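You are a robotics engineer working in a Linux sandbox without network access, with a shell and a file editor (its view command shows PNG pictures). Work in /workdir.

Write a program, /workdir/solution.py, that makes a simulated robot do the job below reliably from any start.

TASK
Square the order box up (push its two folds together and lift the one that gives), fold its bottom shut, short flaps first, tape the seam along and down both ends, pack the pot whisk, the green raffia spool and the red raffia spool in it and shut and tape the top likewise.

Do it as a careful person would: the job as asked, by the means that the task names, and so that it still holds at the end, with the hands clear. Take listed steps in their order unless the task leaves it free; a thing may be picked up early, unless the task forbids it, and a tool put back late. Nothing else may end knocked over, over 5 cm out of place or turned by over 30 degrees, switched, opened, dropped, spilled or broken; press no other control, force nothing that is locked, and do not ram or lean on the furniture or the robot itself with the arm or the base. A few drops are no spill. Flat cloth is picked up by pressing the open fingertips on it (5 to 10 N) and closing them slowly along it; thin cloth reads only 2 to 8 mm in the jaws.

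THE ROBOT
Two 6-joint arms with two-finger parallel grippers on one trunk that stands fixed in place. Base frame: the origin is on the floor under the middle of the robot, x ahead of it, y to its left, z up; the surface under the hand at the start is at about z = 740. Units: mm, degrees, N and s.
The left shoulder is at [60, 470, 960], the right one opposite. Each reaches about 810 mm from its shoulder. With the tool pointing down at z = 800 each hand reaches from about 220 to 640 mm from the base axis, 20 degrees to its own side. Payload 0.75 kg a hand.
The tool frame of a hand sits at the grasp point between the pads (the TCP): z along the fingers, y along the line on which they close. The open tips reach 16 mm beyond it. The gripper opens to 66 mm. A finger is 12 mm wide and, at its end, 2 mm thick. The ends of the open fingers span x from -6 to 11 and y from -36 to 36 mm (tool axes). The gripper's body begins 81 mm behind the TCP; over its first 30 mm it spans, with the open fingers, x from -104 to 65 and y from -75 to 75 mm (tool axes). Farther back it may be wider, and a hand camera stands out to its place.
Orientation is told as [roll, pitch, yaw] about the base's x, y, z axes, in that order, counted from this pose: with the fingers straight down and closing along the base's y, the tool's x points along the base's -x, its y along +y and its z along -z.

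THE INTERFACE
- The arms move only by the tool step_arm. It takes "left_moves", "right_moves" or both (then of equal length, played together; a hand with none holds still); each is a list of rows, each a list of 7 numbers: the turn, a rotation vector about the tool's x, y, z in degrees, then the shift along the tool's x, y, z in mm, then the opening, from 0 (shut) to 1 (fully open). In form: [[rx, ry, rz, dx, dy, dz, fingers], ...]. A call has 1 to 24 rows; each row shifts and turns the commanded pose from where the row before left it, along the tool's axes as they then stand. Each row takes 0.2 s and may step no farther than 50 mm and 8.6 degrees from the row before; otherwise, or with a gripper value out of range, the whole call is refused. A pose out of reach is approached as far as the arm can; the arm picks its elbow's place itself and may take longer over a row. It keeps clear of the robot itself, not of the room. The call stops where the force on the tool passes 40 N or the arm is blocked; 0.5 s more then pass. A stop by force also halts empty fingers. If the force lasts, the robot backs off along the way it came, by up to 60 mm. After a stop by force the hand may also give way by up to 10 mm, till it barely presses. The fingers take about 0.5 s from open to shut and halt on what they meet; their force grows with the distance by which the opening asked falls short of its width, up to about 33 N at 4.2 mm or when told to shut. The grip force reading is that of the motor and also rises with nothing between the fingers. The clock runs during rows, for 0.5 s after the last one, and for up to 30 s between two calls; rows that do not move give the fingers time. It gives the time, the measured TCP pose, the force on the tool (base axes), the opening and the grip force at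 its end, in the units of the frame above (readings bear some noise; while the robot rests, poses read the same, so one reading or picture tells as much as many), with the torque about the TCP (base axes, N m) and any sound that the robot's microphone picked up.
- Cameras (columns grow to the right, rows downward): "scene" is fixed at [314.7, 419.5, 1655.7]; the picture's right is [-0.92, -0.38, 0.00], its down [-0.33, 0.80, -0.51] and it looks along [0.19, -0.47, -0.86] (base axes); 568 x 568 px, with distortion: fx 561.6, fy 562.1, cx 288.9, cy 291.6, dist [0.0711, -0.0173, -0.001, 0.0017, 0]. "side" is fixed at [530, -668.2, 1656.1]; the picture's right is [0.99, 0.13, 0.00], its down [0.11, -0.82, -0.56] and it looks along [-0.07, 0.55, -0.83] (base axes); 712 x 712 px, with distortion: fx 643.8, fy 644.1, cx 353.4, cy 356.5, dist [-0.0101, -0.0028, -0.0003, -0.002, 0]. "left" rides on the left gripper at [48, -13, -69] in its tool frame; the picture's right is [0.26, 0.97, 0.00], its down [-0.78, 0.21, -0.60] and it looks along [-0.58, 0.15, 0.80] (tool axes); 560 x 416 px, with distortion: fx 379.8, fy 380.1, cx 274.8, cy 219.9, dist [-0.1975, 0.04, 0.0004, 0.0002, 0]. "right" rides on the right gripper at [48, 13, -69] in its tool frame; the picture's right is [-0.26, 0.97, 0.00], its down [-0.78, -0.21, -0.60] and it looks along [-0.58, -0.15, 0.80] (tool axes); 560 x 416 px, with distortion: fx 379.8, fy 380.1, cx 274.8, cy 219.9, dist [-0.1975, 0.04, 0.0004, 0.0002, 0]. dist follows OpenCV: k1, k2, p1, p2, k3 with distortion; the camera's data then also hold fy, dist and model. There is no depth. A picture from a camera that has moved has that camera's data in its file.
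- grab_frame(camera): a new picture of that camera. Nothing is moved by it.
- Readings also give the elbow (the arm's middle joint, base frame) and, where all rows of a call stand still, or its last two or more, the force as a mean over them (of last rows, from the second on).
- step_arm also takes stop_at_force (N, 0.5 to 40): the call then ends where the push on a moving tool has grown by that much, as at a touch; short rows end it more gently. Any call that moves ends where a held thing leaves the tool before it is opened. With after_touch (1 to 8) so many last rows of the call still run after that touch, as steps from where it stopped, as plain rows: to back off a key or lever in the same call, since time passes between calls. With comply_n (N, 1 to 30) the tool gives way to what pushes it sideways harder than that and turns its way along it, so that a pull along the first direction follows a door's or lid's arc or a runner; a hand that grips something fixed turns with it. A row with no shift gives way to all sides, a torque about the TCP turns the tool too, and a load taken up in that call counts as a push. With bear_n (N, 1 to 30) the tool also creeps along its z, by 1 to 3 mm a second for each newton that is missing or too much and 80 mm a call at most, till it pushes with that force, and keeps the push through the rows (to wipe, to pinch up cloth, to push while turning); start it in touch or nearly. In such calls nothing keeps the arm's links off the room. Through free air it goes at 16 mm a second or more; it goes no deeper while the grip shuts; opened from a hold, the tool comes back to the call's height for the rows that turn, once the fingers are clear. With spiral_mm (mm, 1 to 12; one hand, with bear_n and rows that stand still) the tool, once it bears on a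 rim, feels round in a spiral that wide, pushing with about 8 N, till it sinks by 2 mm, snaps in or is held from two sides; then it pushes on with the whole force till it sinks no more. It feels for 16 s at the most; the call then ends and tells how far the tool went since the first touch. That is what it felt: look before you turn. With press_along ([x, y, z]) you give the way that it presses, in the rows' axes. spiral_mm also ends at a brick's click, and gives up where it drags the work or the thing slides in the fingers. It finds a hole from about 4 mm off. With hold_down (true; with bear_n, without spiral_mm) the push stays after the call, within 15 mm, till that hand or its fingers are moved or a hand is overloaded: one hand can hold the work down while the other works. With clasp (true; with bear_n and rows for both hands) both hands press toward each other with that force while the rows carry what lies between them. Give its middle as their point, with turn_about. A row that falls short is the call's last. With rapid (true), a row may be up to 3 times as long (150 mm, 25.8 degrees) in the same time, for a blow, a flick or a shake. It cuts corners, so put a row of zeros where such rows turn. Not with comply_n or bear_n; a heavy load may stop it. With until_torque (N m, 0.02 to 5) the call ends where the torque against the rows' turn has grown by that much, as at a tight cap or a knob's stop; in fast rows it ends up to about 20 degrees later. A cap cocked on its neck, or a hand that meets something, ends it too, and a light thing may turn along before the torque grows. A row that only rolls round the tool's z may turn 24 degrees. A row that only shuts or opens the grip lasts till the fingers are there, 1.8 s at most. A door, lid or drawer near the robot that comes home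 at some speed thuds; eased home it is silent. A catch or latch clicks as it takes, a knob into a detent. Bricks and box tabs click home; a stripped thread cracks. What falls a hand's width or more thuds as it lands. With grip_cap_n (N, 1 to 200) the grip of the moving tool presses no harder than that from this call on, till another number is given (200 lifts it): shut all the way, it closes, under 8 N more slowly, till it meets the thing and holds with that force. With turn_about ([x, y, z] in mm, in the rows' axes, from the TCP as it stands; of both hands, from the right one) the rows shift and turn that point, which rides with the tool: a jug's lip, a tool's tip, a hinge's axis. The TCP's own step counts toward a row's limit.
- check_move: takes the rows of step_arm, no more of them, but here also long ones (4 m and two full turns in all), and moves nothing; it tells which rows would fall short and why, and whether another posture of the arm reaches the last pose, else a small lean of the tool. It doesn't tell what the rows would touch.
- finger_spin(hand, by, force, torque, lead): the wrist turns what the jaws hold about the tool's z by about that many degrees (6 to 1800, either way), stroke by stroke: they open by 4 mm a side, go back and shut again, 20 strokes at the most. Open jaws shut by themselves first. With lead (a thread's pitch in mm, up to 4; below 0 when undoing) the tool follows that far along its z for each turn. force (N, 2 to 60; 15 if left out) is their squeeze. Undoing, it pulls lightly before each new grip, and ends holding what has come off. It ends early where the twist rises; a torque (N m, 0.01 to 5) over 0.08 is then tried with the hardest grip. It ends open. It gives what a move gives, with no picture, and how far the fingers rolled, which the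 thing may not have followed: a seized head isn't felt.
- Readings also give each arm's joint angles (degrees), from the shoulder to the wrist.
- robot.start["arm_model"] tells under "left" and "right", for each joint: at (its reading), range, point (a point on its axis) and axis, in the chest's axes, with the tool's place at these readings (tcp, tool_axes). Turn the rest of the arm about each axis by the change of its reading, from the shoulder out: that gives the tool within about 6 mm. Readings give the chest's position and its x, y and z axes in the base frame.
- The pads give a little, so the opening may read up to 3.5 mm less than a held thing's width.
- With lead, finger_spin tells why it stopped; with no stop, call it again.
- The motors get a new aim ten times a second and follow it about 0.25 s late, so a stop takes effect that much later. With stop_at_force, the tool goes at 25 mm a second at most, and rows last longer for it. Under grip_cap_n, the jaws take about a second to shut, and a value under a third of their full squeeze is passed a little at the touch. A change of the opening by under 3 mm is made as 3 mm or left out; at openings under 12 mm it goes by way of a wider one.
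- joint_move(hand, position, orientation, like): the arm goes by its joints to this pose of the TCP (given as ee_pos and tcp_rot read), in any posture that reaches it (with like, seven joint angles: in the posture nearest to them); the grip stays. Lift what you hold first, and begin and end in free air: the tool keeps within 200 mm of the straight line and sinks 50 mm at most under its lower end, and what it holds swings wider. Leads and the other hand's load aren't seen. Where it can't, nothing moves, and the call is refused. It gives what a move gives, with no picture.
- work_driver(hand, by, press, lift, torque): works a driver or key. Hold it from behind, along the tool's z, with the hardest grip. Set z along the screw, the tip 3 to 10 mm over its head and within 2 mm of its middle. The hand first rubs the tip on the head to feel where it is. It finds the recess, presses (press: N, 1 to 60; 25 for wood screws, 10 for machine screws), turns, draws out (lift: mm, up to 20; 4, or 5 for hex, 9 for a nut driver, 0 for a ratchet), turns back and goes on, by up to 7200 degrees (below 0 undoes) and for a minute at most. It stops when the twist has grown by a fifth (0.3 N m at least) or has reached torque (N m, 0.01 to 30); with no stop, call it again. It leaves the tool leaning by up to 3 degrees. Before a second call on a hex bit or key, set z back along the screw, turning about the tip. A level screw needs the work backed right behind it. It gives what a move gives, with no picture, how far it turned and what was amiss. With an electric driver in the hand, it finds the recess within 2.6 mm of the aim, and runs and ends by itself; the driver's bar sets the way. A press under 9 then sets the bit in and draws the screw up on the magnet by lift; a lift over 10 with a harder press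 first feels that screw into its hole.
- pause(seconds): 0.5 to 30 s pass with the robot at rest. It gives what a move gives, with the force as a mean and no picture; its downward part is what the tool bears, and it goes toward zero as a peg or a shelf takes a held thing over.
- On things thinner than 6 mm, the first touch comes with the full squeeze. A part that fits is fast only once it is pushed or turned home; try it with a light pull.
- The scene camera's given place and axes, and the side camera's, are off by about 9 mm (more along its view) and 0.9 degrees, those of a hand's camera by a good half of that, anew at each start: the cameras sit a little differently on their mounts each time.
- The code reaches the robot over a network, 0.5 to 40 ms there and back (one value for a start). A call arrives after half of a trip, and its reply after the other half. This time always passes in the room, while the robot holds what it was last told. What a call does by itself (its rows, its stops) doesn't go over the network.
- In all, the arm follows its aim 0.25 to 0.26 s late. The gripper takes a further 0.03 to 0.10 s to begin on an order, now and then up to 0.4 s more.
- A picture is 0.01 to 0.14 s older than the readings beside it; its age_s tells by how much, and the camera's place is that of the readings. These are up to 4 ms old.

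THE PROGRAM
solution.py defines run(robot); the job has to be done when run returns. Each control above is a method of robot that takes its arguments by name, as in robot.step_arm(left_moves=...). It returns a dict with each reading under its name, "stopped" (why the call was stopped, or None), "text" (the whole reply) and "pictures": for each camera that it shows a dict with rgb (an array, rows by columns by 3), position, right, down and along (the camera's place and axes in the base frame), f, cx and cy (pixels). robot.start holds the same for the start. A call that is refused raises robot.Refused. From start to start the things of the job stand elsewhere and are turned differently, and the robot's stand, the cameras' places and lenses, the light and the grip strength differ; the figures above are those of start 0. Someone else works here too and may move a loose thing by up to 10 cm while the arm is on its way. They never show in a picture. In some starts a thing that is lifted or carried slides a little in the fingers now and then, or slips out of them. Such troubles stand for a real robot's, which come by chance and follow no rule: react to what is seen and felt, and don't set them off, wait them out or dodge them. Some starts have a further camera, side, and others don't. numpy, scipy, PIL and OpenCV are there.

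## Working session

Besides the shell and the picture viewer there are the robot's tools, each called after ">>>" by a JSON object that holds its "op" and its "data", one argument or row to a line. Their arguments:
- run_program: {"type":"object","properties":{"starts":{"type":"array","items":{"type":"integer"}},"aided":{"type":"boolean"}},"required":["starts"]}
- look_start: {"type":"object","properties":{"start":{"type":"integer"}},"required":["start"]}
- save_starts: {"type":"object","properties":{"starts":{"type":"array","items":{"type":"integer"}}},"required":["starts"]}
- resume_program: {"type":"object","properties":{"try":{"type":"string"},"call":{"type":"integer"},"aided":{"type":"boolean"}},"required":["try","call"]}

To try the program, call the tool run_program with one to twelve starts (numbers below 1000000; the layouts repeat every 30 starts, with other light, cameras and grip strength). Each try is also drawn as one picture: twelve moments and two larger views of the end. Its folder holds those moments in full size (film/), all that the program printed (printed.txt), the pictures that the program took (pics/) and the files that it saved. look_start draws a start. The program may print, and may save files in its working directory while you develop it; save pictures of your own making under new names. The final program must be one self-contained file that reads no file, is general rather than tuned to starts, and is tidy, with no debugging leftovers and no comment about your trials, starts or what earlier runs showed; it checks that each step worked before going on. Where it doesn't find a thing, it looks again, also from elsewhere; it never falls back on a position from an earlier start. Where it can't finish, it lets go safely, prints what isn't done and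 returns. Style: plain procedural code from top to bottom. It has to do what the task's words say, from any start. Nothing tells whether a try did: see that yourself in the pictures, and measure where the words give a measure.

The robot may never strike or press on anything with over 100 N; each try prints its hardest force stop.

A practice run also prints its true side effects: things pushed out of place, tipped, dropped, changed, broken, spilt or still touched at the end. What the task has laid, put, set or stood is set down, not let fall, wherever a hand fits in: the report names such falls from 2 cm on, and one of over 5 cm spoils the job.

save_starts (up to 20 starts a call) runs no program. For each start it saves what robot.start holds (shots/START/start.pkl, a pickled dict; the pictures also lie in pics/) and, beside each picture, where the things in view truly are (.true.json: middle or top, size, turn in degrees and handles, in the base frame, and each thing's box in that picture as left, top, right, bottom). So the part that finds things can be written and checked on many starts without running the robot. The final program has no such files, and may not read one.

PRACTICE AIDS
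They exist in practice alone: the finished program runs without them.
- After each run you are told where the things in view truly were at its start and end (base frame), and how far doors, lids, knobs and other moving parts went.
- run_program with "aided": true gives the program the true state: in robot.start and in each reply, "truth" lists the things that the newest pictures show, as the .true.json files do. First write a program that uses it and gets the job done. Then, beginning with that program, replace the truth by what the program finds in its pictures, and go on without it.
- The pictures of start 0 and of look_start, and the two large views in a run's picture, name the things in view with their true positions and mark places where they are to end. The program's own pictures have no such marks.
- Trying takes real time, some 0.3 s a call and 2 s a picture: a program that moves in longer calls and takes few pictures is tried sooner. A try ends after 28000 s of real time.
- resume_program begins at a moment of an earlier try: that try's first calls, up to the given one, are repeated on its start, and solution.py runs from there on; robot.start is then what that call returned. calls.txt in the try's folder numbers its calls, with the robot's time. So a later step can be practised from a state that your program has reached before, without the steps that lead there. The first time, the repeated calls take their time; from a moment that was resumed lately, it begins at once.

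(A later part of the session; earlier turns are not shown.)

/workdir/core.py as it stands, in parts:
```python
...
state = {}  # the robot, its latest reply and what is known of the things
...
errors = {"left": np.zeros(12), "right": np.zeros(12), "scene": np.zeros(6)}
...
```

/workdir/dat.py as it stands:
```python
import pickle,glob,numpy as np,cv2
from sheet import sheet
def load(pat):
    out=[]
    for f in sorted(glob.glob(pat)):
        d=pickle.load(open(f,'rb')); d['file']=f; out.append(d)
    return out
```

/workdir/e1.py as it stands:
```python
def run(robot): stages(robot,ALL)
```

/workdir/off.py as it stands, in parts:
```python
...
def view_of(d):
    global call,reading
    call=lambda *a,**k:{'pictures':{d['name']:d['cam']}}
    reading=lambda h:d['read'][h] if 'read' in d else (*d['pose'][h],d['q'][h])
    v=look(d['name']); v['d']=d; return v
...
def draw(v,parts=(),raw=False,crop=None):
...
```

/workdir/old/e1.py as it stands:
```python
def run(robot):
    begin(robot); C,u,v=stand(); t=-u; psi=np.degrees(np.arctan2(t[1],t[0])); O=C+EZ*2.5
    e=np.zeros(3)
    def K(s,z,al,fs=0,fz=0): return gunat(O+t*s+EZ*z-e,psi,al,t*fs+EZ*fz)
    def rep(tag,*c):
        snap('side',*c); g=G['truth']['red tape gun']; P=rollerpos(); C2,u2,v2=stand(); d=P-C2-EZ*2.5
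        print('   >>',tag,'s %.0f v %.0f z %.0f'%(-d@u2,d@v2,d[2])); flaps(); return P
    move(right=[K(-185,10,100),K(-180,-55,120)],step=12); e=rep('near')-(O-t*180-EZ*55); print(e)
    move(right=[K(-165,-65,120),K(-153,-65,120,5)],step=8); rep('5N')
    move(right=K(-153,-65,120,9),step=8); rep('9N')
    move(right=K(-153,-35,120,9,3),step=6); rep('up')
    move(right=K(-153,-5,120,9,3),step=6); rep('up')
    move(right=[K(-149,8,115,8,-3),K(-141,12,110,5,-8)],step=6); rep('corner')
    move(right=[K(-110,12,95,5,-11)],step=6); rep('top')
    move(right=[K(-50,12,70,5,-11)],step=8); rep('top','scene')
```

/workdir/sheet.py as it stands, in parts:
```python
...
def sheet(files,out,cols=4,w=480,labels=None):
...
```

>>> {"op": "run_program", "data": {
  "starts": [0,1,3,18],
  "aided": true
}}

```text
start 0: the program ran to its end; ended at 344 s after 184 calls; force stops 0; side effects: none; picture: runs/071_start0/film.png
truly, at the start (base frame, mm): order box middle [511.0, -188.0, 742.0], turned -96.0 degrees; pot whisk middle [432.0, 15.0, 764.0], turned -86.0 degrees; order box inside top [457.0, -182.0, 818.0], turned -96.0 degrees; green raffia spool middle [552.0, 115.0, 768.0], turned -164.0 degrees; red raffia spool middle [372.0, 189.0, 768.0], turned 163.0 degrees; order box left bottom flap middle [423.0, -116.0, 748.0], turned to 0.0 degrees (shut 90.0, open 0.0); order box back bottom flap middle [397.0, -327.0, 751.0], turned to 0.0 degrees (shut 90.0, open 0.0); order box front bottom flap middle [413.0, -178.0, 742.0], turned to 0.0 degrees (shut 90.0, open 0.0); order box right bottom flap middle [394.0, -389.0, 744.0], turned to -0.0 degrees (shut 90.0, open 0.0); order box back wall middle [495.0, -337.0, 751.0], turned to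 178.0 degrees (shut 90.0, open 0.0); order box left wall middle [518.0, -126.0, 748.0], turned to 2.0 degrees (shut 90.0, open 0.0); order box right wall middle [488.0, -400.0, 744.0], turned to 2.0 degrees (shut 90.0, open 0.0); order box back top flap middle [593.0, -348.0, 751.0], turned to 0.0 degrees (shut 90.0, open 0.0); order box front top flap middle [609.0, -199.0, 742.0], turned to 0.0 degrees (shut 90.0, open 0.0); order box left top flap middle [612.0, -136.0, 748.0], turned to 0.0 degrees (shut 90.0, open 0.0); order box right top flap middle [583.0, -410.0, 744.0], turned to -0.0 degrees (shut 90.0, open 0.0)
truly, at the end (base frame, mm): order box middle [456.0, -124.0, 742.0], turned -88.0 degrees; pot whisk middle [453.0, 171.0, 764.0], turned -90.0 degrees; order box inside top [401.0, -126.0, 818.0], turned -88.0 degrees; green raffia spool middle [559.0, 247.0, 768.0], turned -164.0 degrees; red raffia spool middle [373.0, 250.0, 768.0], turned 164.0 degrees; order box right bottom flap middle [370.0, -340.0, 744.0], turned to -0.0 degrees (shut 90.0, open 0.0); order box back bottom flap middle [363.0, -278.0, 751.0], turned to 0.0 degrees (shut 90.0, open 0.0); order box right wall middle [465.0, -336.0, 744.0], turned to 2.0 degrees (shut 90.0, open 0.0); order box back wall middle [462.0, -274.0, 751.0], turned to 178.0 degrees (shut 90.0, open 0.0); order box left wall middle [453.0, -61.0, 748.0], turned to 2.0 degrees (shut 90.0, open 0.0); order box right top flap middle [559.0, -332.0, 744.0], turned to -0.0 degrees (shut 90.0, open 0.0); order box left top flap middle [548.0, -57.0, 748.0], turned to 0.0 degrees (shut 90.0, open 0.0); order box left bottom flap middle [358.0, -65.0, 748.0], turned to 0.0 degrees (shut 90.0, open 0.0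); order box back top flap middle [561.0, -269.0, 751.0], turned to 0.0 degrees (shut 90.0, open 0.0); leaflet middle [789.0, 73.0, 873.0], turned -100.0 degrees; order box front bottom flap middle [357.0, -128.0, 742.0], turned to 0.1 degrees (shut 90.0, open 0.0)
truly, parts that move: order box left bottom flap turns from 90 (shut) to 0 (open) degrees: 0 at the start, 0 to 0 on the way, 0 at the end; order box back bottom flap turns from 90 (shut) to 0 (open) degrees: 0 at the start, 0 to 0 on the way, 0 at the end; order box front bottom flap turns from 90 (shut) to 0 (open) degrees: 0 at the start, 0 to 0.1 on the way, 0.1 at the end; order box right bottom flap turns from 90 (shut) to 0 (open) degrees: -0 at the start, -0 to -0 on the way, -0 at the end; order box back wall turns from 90 (shut) to 0 (open) degrees: 178 at the start, 178 to 178 on the way, 178 at the end; order box left wall turns from 90 (shut) to 0 (open) degrees: 2 at the start, 2 to 2 on the way, 2 at the end; order box right wall turns from 90 (shut) to 0 (open) degrees: 2 at the start, 2 to 2 on the way, 2 at the end; order box back top flap turns from 90 (shut) to 0 (open) degrees: 0 at the start, 0 to 0 on the way, 0 at the end

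start 1: the program ran to its end; ended at 195 s after 111 calls; force stops 0; side effects: none; picture: runs/071_start1/film.png
truly, at the start (base frame, mm): order box middle [440.0, 24.0, 742.0], turned -73.0 degrees; pot whisk middle [502.0, 256.0, 764.0], turned -90.0 degrees; order box inside top [388.0, 9.0, 818.0], turned -73.0 degrees; green raffia spool middle [316.0, 254.0, 768.0], turned 142.0 degrees; red raffia spool middle [427.0, 340.0, 768.0], turned 110.0 degrees; order box front bottom flap middle [345.0, -4.0, 742.0], turned to 0.0 degrees (shut 90.0, open 0.0); order box left bottom flap middle [331.0, 57.0, 748.0], turned to 0.0 degrees (shut 90.0, open 0.0); order box back bottom flap middle [388.0, -148.0, 751.0], turned to 0.0 degrees (shut 90.0, open 0.0); order box left wall middle [422.0, 84.0, 748.0], turned to 2.0 degrees (shut 90.0, open 0.0); order box right bottom flap middle [410.0, -207.0, 744.0], turned to -0.0 degrees (shut 90.0, open 0.0); order box back wall middle [483.0, -119.0, 751.0], turned to 178.0 degrees (shut 90.0, open 0.0); order box left top flap middle [513.0, 112.0, 748.0], turned to 0.0 degrees (shut 90.0, open 0.0); order box right wall middle [501.0, -179.0, 744.0], turned to 2.0 degrees (shut 90.0, open 0.0); order box front top flap middle [534.0, 53.0, 742.0], turned to 0.0 degrees (shut 90.0, open 0.0); order box back top flap middle [578.0, -91.0, 751.0], turned to 0.0 degrees (shut 90.0, open 0.0)
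truly, at the end (base frame, mm): order box middle [445.0, -19.0, 742.0], turned -73.0 degrees; pot whisk middle [461.0, 280.0, 765.0], turned -89.0 degrees; order box inside top [393.0, -35.0, 818.0], turned -73.0 degrees; green raffia spool middle [343.0, 377.0, 768.0], turned 142.0 degrees; red raffia spool middle [423.0, 345.0, 768.0], turned 114.0 degrees; order box right bottom flap middle [417.0, -250.0, 744.0], turned to 0.0 degrees (shut 90.0, open 0.0); order box back bottom flap middle [395.0, -191.0, 751.0], turned to 0.0 degrees (shut 90.0, open 0.0); order box right wall middle [508.0, -222.0, 744.0], turned to 2.0 degrees (shut 90.0, open 0.0); order box back wall middle [489.0, -162.0, 751.0], turned to 178.0 degrees (shut 90.0, open 0.0); red tape gun middle [559.0, -411.0, 769.0], turned -14.0 degrees; order box right top flap middle [599.0, -194.0, 744.0], turned to 0.0 degrees (shut 90.0, open 0.0); order box back top flap middle [584.0, -133.0, 751.0], turned to 0.0 degrees (shut 90.0, open 0.0); order box front bottom flap middle [350.0, -48.0, 742.0], turned to 0.1 degrees (shut 90.0, open 0.0); order box left wall middle [426.0, 41.0, 748.0], turned to 2.0 degrees (shut 90.0, open 0.0); order box left top flap middle [517.0, 69.0, 748.0], turned to 0.0 degrees (shut 90.0, open 0.0); order box left bottom flap middle [336.0, 13.0, 748.0], turned to 0.0 degrees (shut 90.0, open 0.0)
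truly, parts that move: order box front bottom flap turns from 90 (shut) to 0 (open) degrees: 0 at the start, 0 to 0.1 on the way, 0.1 at the end; order box left bottom flap turns from 90 (shut) to 0 (open) degrees: 0 at the start, 0 to 0 on the way, 0 at the end; order box back bottom flap turns from 90 (shut) to 0 (open) degrees: 0 at the start, 0 to 0 on the way, 0 at the end; order box left wall turns from 90 (shut) to 0 (open) degrees: 2 at the start, 2 to 2 on the way, 2 at the end; order box right bottom flap turns from 90 (shut) to 0 (open) degrees: -0 at the start, -0 to -0 on the way, 0 at the end; order box back wall turns from 90 (shut) to 0 (open) degrees: 178 at the start, 178 to 178 on the way, 178 at the end; order box left top flap turns from 90 (shut) to 0 (open) degrees: 0 at the start, 0 to 0 on the way, 0 at the end; order box right wall turns from 90 (shut) to 0 (open) degrees: 2 at the start, 2 to 2 on the way, 2 at the end

start 3: the program ran to its end; ended at 373 s after 218 calls; force stops 0; side effects: order box back bottom is still touched; order box front bottom is still touched; order gun is still touched; picture: runs/071_start3/film.png
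truly, at the start (base frame, mm): order box middle [455.0, -102.0, 742.0], turned -116.0 degrees; pot whisk middle [297.0, 252.0, 764.0], turned -175.0 degrees; order box inside top [405.0, -78.0, 818.0], turned -116.0 degrees; green raffia spool middle [457.0, 136.0, 768.0], turned 3.0 degrees; red raffia spool middle [433.0, 234.0, 768.0], turned 152.0 degrees; order box back bottom flap middle [301.0, -194.0, 751.0], turned to 0.0 degrees (shut 90.0, open 0.0); order box front bottom flap middle [365.0, -59.0, 742.0], turned to 0.0 degrees (shut 90.0, open 0.0); order box right bottom flap middle [277.0, -253.0, 744.0], turned to -0.0 degrees (shut 90.0, open 0.0); order box left bottom flap middle [396.0, -4.0, 748.0], turned to 0.0 degrees (shut 90.0, open 0.0); order box back wall middle [390.0, -237.0, 751.0], turned to 178.0 degrees (shut 90.0, open 0.0); order box right wall middle [363.0, -294.0, 744.0], turned to 2.0 degrees (shut 90.0, open 0.0); order box left wall middle [482.0, -45.0, 748.0], turned to 2.0 degrees (shut 90.0, open 0.0); order box back top flap middle [479.0, -280.0, 751.0], turned to 0.0 degrees (shut 90.0, open 0.0); order box front top flap middle [544.0, -145.0, 742.0], turned to 0.0 degrees (shut 90.0, open 0.0); leaflet middle [732.0, 20.0, 873.0], turned -90.0 degrees; order box left top flap middle [567.0, -87.0, 748.0], turned to 0.0 degrees (shut 90.0, open 0.0)
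truly, at the end (base frame, mm): order box middle [328.0, -188.0, 876.0], turned -48.0 degrees; pot whisk middle [454.0, 207.0, 765.0], turned -90.0 degrees; order box inside top [385.0, -137.0, 931.0], turned -48.0 degrees; green raffia spool middle [527.0, 283.0, 768.0], turned 1.0 degrees; red raffia spool middle [431.0, 291.0, 768.0], turned 152.0 degrees; order box left bottom flap middle [319.0, -65.0, 932.0], turned to 92.1 degrees (shut 90.0, open 0.0); order box front bottom flap middle [357.0, -163.0, 937.0], turned to 89.9 degrees (shut 90.0, open 0.0); order box back bottom flap middle [419.0, -116.0, 937.0], turned to 90.4 degrees (shut 90.0, open 0.0); red tape gun middle [579.0, -339.0, 1104.0], turned 70.0 degrees; order box left wall middle [295.0, -35.0, 876.0], turned to 87.4 degrees (shut 90.0, open 0.0); order box back wall middle [447.0, -90.0, 876.0], turned to 92.6 degrees (shut 90.0, open 0.0); order box left top flap middle [295.0, -35.0, 781.0], turned to 0.0 degrees (shut 90.0, open 0.0); order box front top flap middle [329.0, -187.0, 778.0], turned to 1.5 degrees (shut 90.0, open 0.0); order box back top flap middle [447.0, -91.0, 778.0], turned to 0.3 degrees (shut 90.0, open 0.0); order box right wall middle [481.0, -243.0, 876.0], turned to 87.4 degrees (shut 90.0, open 0.0); order box right top flap middle [481.0, -243.0, 782.0], turned to 0.0 degrees (shut 90.0, open 0.0)
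truly, parts that move: order box back bottom flap turns from 90 (shut) to 0 (open) degrees: 0 at the start, -15.7 to 90.4 on the way, 90.4 at the end; order box front bottom flap turns from 90 (shut) to 0 (open) degrees: 0 at the start, 0 to 89.9 on the way, 89.9 at the end; order box right bottom flap turns from 90 (shut) to 0 (open) degrees: -0 at the start, -12 to 157 on the way, 93.4 at the end; order box left bottom flap turns from 90 (shut) to 0 (open) degrees: 0 at the start, -12.4 to 154.6 on the way, 92.1 at the end; order box back wall turns from 90 (shut) to 0 (open) degrees: 178 at the start, 45 to 178 on the way, 92.6 at the end; order box right wall turns from 90 (shut) to 0 (open) degrees: 2 at the start, 2 to 135 on the way, 87.4 at the end; order box left wall turns from 90 (shut) to 0 (open) degrees: 2 at the start, 2 to 135 on the way, 87.4 at the end; order box back top flap turns from 90 (shut) to 0 (open) degrees: 0 at the start, -0.4 to 2.1 on the way, 0.3 at the end

start 18: the program ran to its end; ended at 69 s after 38 calls; force stops 0; side effects: none; picture: runs/071_start18/film.png
truly, at the start (base frame, mm): order box middle [436.0, -108.0, 742.0], turned -62.0 degrees; pot whisk middle [463.0, 170.0, 764.0], turned -97.0 degrees; order box inside top [387.0, -134.0, 818.0], turned -62.0 degrees; green raffia spool middle [468.0, 328.0, 768.0], turned 128.0 degrees; red raffia spool middle [677.0, 214.0, 768.0], turned -115.0 degrees; order box left bottom flap middle [323.0, -97.0, 748.0], turned to 0.0 degrees (shut 90.0, open 0.0); order box left wall middle [407.0, -53.0, 748.0], turned to 2.0 degrees (shut 90.0, open 0.0); order box front bottom flap middle [348.0, -154.0, 742.0], turned to 0.0 degrees (shut 90.0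, open 0.0); order box left top flap middle [491.0, -9.0, 748.0], turned to 0.0 degrees (shut 90.0, open 0.0); order box front top flap middle [523.0, -62.0, 742.0], turned to 0.0 degrees (shut 90.0, open 0.0); order box back bottom flap middle [418.0, -287.0, 751.0], turned to 0.0 degrees (shut 90.0, open 0.0); order box back wall middle [505.0, -241.0, 751.0], turned to 178.0 degrees (shut 90.0, open 0.0); order box back top flap middle [593.0, -195.0, 751.0], turned to 0.0 degrees (shut 90.0, open 0.0); order box right bottom flap middle [451.0, -341.0, 744.0], turned to -0.0 degrees (shut 90.0, open 0.0); order box right top flap middle [619.0, -252.0, 744.0], turned to -0.0 degrees (shut 90.0, open 0.0)
truly, at the end (base frame, mm): order box middle [436.0, -108.0, 742.0], turned -62.0 degrees; pot whisk middle [463.0, 170.0, 764.0], turned -97.0 degrees; order box inside top [387.0, -134.0, 818.0], turned -62.0 degrees; green raffia spool middle [468.0, 328.0, 768.0], turned 128.0 degrees; red raffia spool middle [677.0, 214.0, 768.0], turned -115.0 degrees; red tape gun middle [501.0, -464.0, 769.0], turned 14.0 degrees; order box right bottom flap middle [451.0, -341.0, 744.0], turned to -0.0 degrees (shut 90.0, open 0.0); order box back bottom flap middle [418.0, -287.0, 751.0], turned to 0.0 degrees (shut 90.0, open 0.0); order box back wall middle [505.0, -241.0, 751.0], turned to 178.0 degrees (shut 90.0, open 0.0)
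truly, parts that move: order box left bottom flap turns from 90 (shut) to 0 (open) degrees: 0 at the start, 0 to 0 on the way, 0 at the end; order box left wall turns from 90 (shut) to 0 (open) degrees: 2 at the start, 2 to 2 on the way, 2 at the end; order box front bottom flap turns from 90 (shut) to 0 (open) degrees: 0 at the start, 0 to 0 on the way, 0 at the end; order box left top flap turns from 90 (shut) to 0 (open) degrees: 0 at the start, 0 to 0 on the way, 0 at the end; order box front top flap turns from 90 (shut) to 0 (open) degrees: 0 at the start, 0 to 0 on the way, 0 at the end; order box back bottom flap turns from 90 (shut) to 0 (open) degrees: 0 at the start, 0 to 0 on the way, 0 at the end; order box back wall turns from 90 (shut) to 0 (open) degrees: 178 at the start, 178 to 178 on the way, 178 at the end; order box back top flap turns from 90 (shut) to 0 (open) degrees: 0 at the start, 0 to 0 on the way, 0 at the end
```

```bash
cd /workdir; ./L 150 71- | sed 's/ wz -*100//' | grep -v '^==\|heard: rip\|heard: snap'
```

```text
071_start0
#25 calibrate [504 -260 -96] min 0.62 T[503 -263 746] yaw -96 wz L[18 5 8 -7 -29 -8] R[10 -2 6 -8 -24 17]
#48 calibrate [503 -256 -95] min 0.57 T[503 -263 746] yaw -96 wz L[23 8 11 -8 -38 -12] R[15 -2 5 -8 -24 19]
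#71 calibrate [505 -262 -96] min 0.91 T[503 -263 746] yaw -96 wz L[-1 1 1 -5 2 -7] R[7 -3 6 -8 -24 19]
#85 reach_for red r 0.81 [370 191] err [-2 2]
#96 recognise pot w 0.07 [434 6 174] err [2 -9]
#107 reach_for green 0.77 [551 117] err [-1 2]
#117 recognise pot w 0.21 [432 11 172] err [-0 -4]
#129 reach_for pot w 0.54 [433 16 184] err [1 1]
#137 recognise red r 0.00 None
#144 find_box [505 -262 -96] 0.90 T[503 -263 746] yaw -96 wz 0 th 2 bot 0 0 0 0 top 0 0 0 0
#153 find_box [471 -207 -93] 0.90 T[468 -208 746] yaw -94 wz 0 th 2 bot 0 0 0 0 top 0 0 0 0
TROUBLE square the box does not look as it should
071_start1
#27 calibrate [455 -50 -73] min 0.89 T[462 -48 746] yaw -73 wz  L[10 4 2 -17 6 7] R[1 -2 9 -3 13 5]
#33 recognise pot w 0.18 [476 253 181] err [-26 -3]
#36 recognise pot w 0.30 [479 253 180] err [-23 -3]
#46 reach_for green 0.76 [307 255] err [-9 1]
#61 reach_for pot w 0.70 [497 254 180] err [-5 -2]
#74 find_box [455 -50 -73] 0.90 T[462 -48 746] yaw -73 wz 0 th 2 bot 0 0 0 0 top 0 0 0 0
#84 find_box [456 -52 -80] 0.90 T[463 -50 746] yaw -80 wz 0 th 2 bot 0 0 0 0 top 0 0 0 0
TROUBLE square the box does not look as it should
071_start18
#26 calibrate [475 -180 -63] min 0.89 T[471 -174 746] yaw -62 wz L[8 3 -0 -6 -31 44] R[-11 1 -2 17 6 -19]
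#32 recognise pot w 0.48 [472 167 171] err [9 -3]
#32 recognise green 0.00 None
#32 recognise red r 0.09 [670 212 80] err [-7 -2]
#35 recognise green 0.04 [377 173 0] err [-91 -155]
#35 recognise red r 0.16 [656 208 92] err [-21 -6]
#38 recognise green 0.23 [479 324] err [11 -4]
#38 recognise red r 0.05 [650 234] err [-27 20]
TROUBLE room the green raffia spool is not to be found
071_start3
#26 calibrate [422 -176 -116] min 0.89 T[422 -169 746] yaw -116 w L[-8 -2 -0 37 -8 -47] R[-7 0 2 0 6 -3]
#32 recognise pot w 0.50 [300 246 95] err [3 -6]
#41 reach_for red r 0.88 [435 229] err [2 -5]
#60 reach_for green 0.83 [459 130] err [2 -6]
#79 reach_for pot w 0.44 [300 244 95] err [3 -8]
#92 find_box [423 -175 -116] 0.93 T[422 -169 746] yaw -116 wz 0 th 2 bot 0 0 0 0 top 0 0 0 0
#102 find_box [434 -136 -113] 0.93 T[422 -169 746] yaw -116 wz 0 th 2 bot 0 0 0 0 top 0 0 0 0
#111 find_box [425 -121 -101] 0.93 T[424 -115 746] yaw -100 wz 0 th 2 bot 0 0 0 0 top 0 0 0 0
#130 find_box [441 -50 -101 91] 0.92 T[439 -44 819] yaw -101 wz 0 th 91 bot 0 0 0 0 top 0 0 0 0
#146 find_box [376 -138 -50 79 1 4 -3 3] 0.80 T[375 -132 876] yaw -49 th 79 bot 0 0 0 -1 top 0 0 1 0
#165 find_box [384 -150 -48 91 0 -3 1 4] 0.83 T[382 -145 876] yaw -47 th 90 bot 0 0 0 -1 top 0 0 1 0
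#184 find_box [382 -150 -49 87 90 90 2 2] 0.87 T[380 -145 876] yaw -48 th 87 bot 101 101 0 -1 top 0 0 1 1
#194 find_box [388 -143 -50 88 90 90 90 94] 0.90 T[387 -139 876] yaw -48 th 87 bot 92 93 89 90 top 0 0 1 0
#203 reach_for tape  0.79 [500 -446 7] err [-1 -3]
#215 roller_offset [-66 29]
#218 roller_offset None
Traceback (most recent call last):
  File "solution.py", line 1275, in stages
    try: r=f(state.get('box'))
           ~^^^^^^^^^^^^^^^^^^
  File "solution.py", line 1030, in tape
    aside, high = roller_offset(empty, look("left"), box)
    ^^^^^^^^^^^
TypeError: cannot unpack non-iterable NoneType object
```

```bash
cd /workdir; cat > V <<'E'
#!/usr/bin/env python3
# V cols width  run:idx[,idx][:r|c|rc] ...   raw / class pictures of the program's looks (idx = my call number)
from off import *
import sys,glob
ims=[]
for a in sys.argv[3:]:
    r,idx,*m=a.split(':'); m=m[0] if m else 'rc'
    for i in idx.split(','):
        f=glob.glob('runs/%s/data/%03d_*.pkl'%(r.replace('_','_start'),int(i)))[0]; d=pickle.load(open(f,'rb'))
        state.update(d['state']); errors.update(d['errors']); v=view_of(d)
        for k in m:
            im=draw(v,(),k=='r')[100:-100,100:-100].copy(); cv2.putText(im,'%s %s %s'%(r,i,d['name']),(8,40),0,1.4,(0,255,255),3); ims.append(im)
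sheet(ims,'v/a.png',int(sys.argv[1]),int(sys.argv[2]))
E
chmod +x V; ls runs/071_start18/data | tr '\n' ' '; ls runs/071_start0/data | tr '\n' ' '; ./V 4 380 071_18:31,32 071_1:32,33 071_0:95,96
```

```text
005_scene.pkl 006_left.pkl 007_right.pkl 009_left.pkl 011_left.pkl 013_left.pkl 015_left.pkl 018_right.pkl 020_right.pkl 023_right.pkl 025_right.pkl 028_scene.pkl 029_right.pkl 031_scene.pkl 032_left.pkl 034_scene.pkl 035_left.pkl 037_scene.pkl 038_left.pkl 004_scene.pkl 005_left.pkl 006_right.pkl 008_left.pkl 010_left.pkl 012_left.pkl 014_left.pkl 017_right.pkl 019_right.pkl 022_right.pkl 024_right.pkl 027_scene.pkl 028_left.pkl 029_right.pkl 031_left.pkl 033_left.pkl 035_left.pkl 037_left.pkl 040_right.pkl 042_right.pkl 045_right.pkl 047_right.pkl 050_scene.pkl 051_left.pkl 052_right.pkl 054_left.pkl 056_left.pkl 058_left.pkl 060_left.pkl 063_right.pkl 065_right.pkl 068_right.pkl 070_right.pkl 073_scene.pkl 074_right.pkl 076_scene.pkl 077_left.pkl 080_left.pkl 082_left.pkl 095_scene.pkl 096_left.pkl 098_scene.pkl 099_left.pkl 103_left.pkl 105_left.pkl 116_scene.pkl 117_left.pkl 119_scene.pkl 120_left.pkl 123_left.pkl 125_left.pkl 136_scene.pkl 137_left.pkl 139_scene.pkl 140_left.pkl 142_scene.pkl 143_left.pkl 144_right.pkl 151_scene.pkl 152_left.pkl 153_right.pkl 174_scene.pkl 175_left.pkl 176_right.pkl 178_scene.pkl 179_left.pkl 180_right.pkl 182_scene.pkl 183_left.pkl 184_right.pkl 
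```

View /workdir/v/a.png

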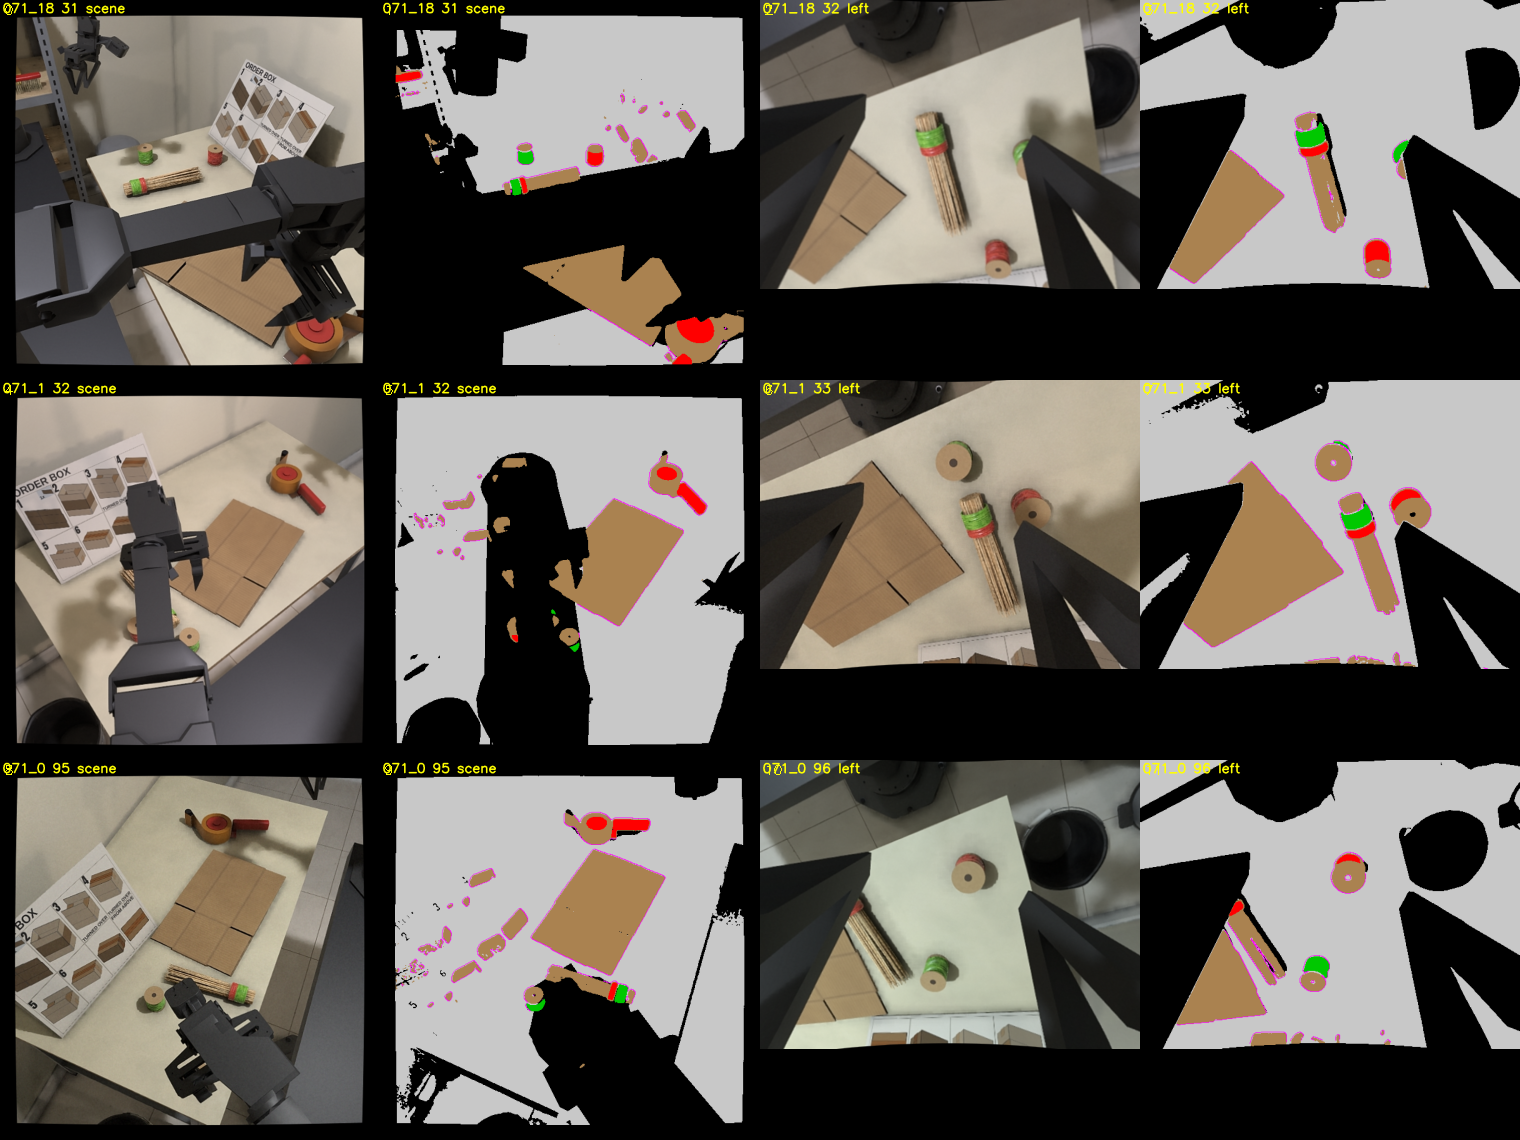

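```bash
cd /workdir && ls && wc -l core.py see.py steps.py dev.py e1.py
```

```text
L
V
Y
Z
__pycache__
c1.py
c10.py
c11.py
c12.py
c13.py
c14.py
c2.py
c3.py
c4.py
c5.py
c6.py
c7.py
c8.py
c9.py
cal.pkl
calY.pkl
caldata.pkl
core.py
dat.py
dev.py
e1.py
e2.py
fake.py
lib0.py
lib1.py
lib2.py
mk
o1.txt
off.py
old
pics
runs
s_flaps.py
s_long.py
s_short.py
see.py
shapes.py
sheet.py
shots
solution.py
start0
steps.py
t1.py
t2.py
t3.py
t4.py
t5.py
t6.py
t7.py
truths.py
v
  335 core.py
  324 see.py
  513 steps.py
  132 dev.py
    1 e1.py
 1305 total
```

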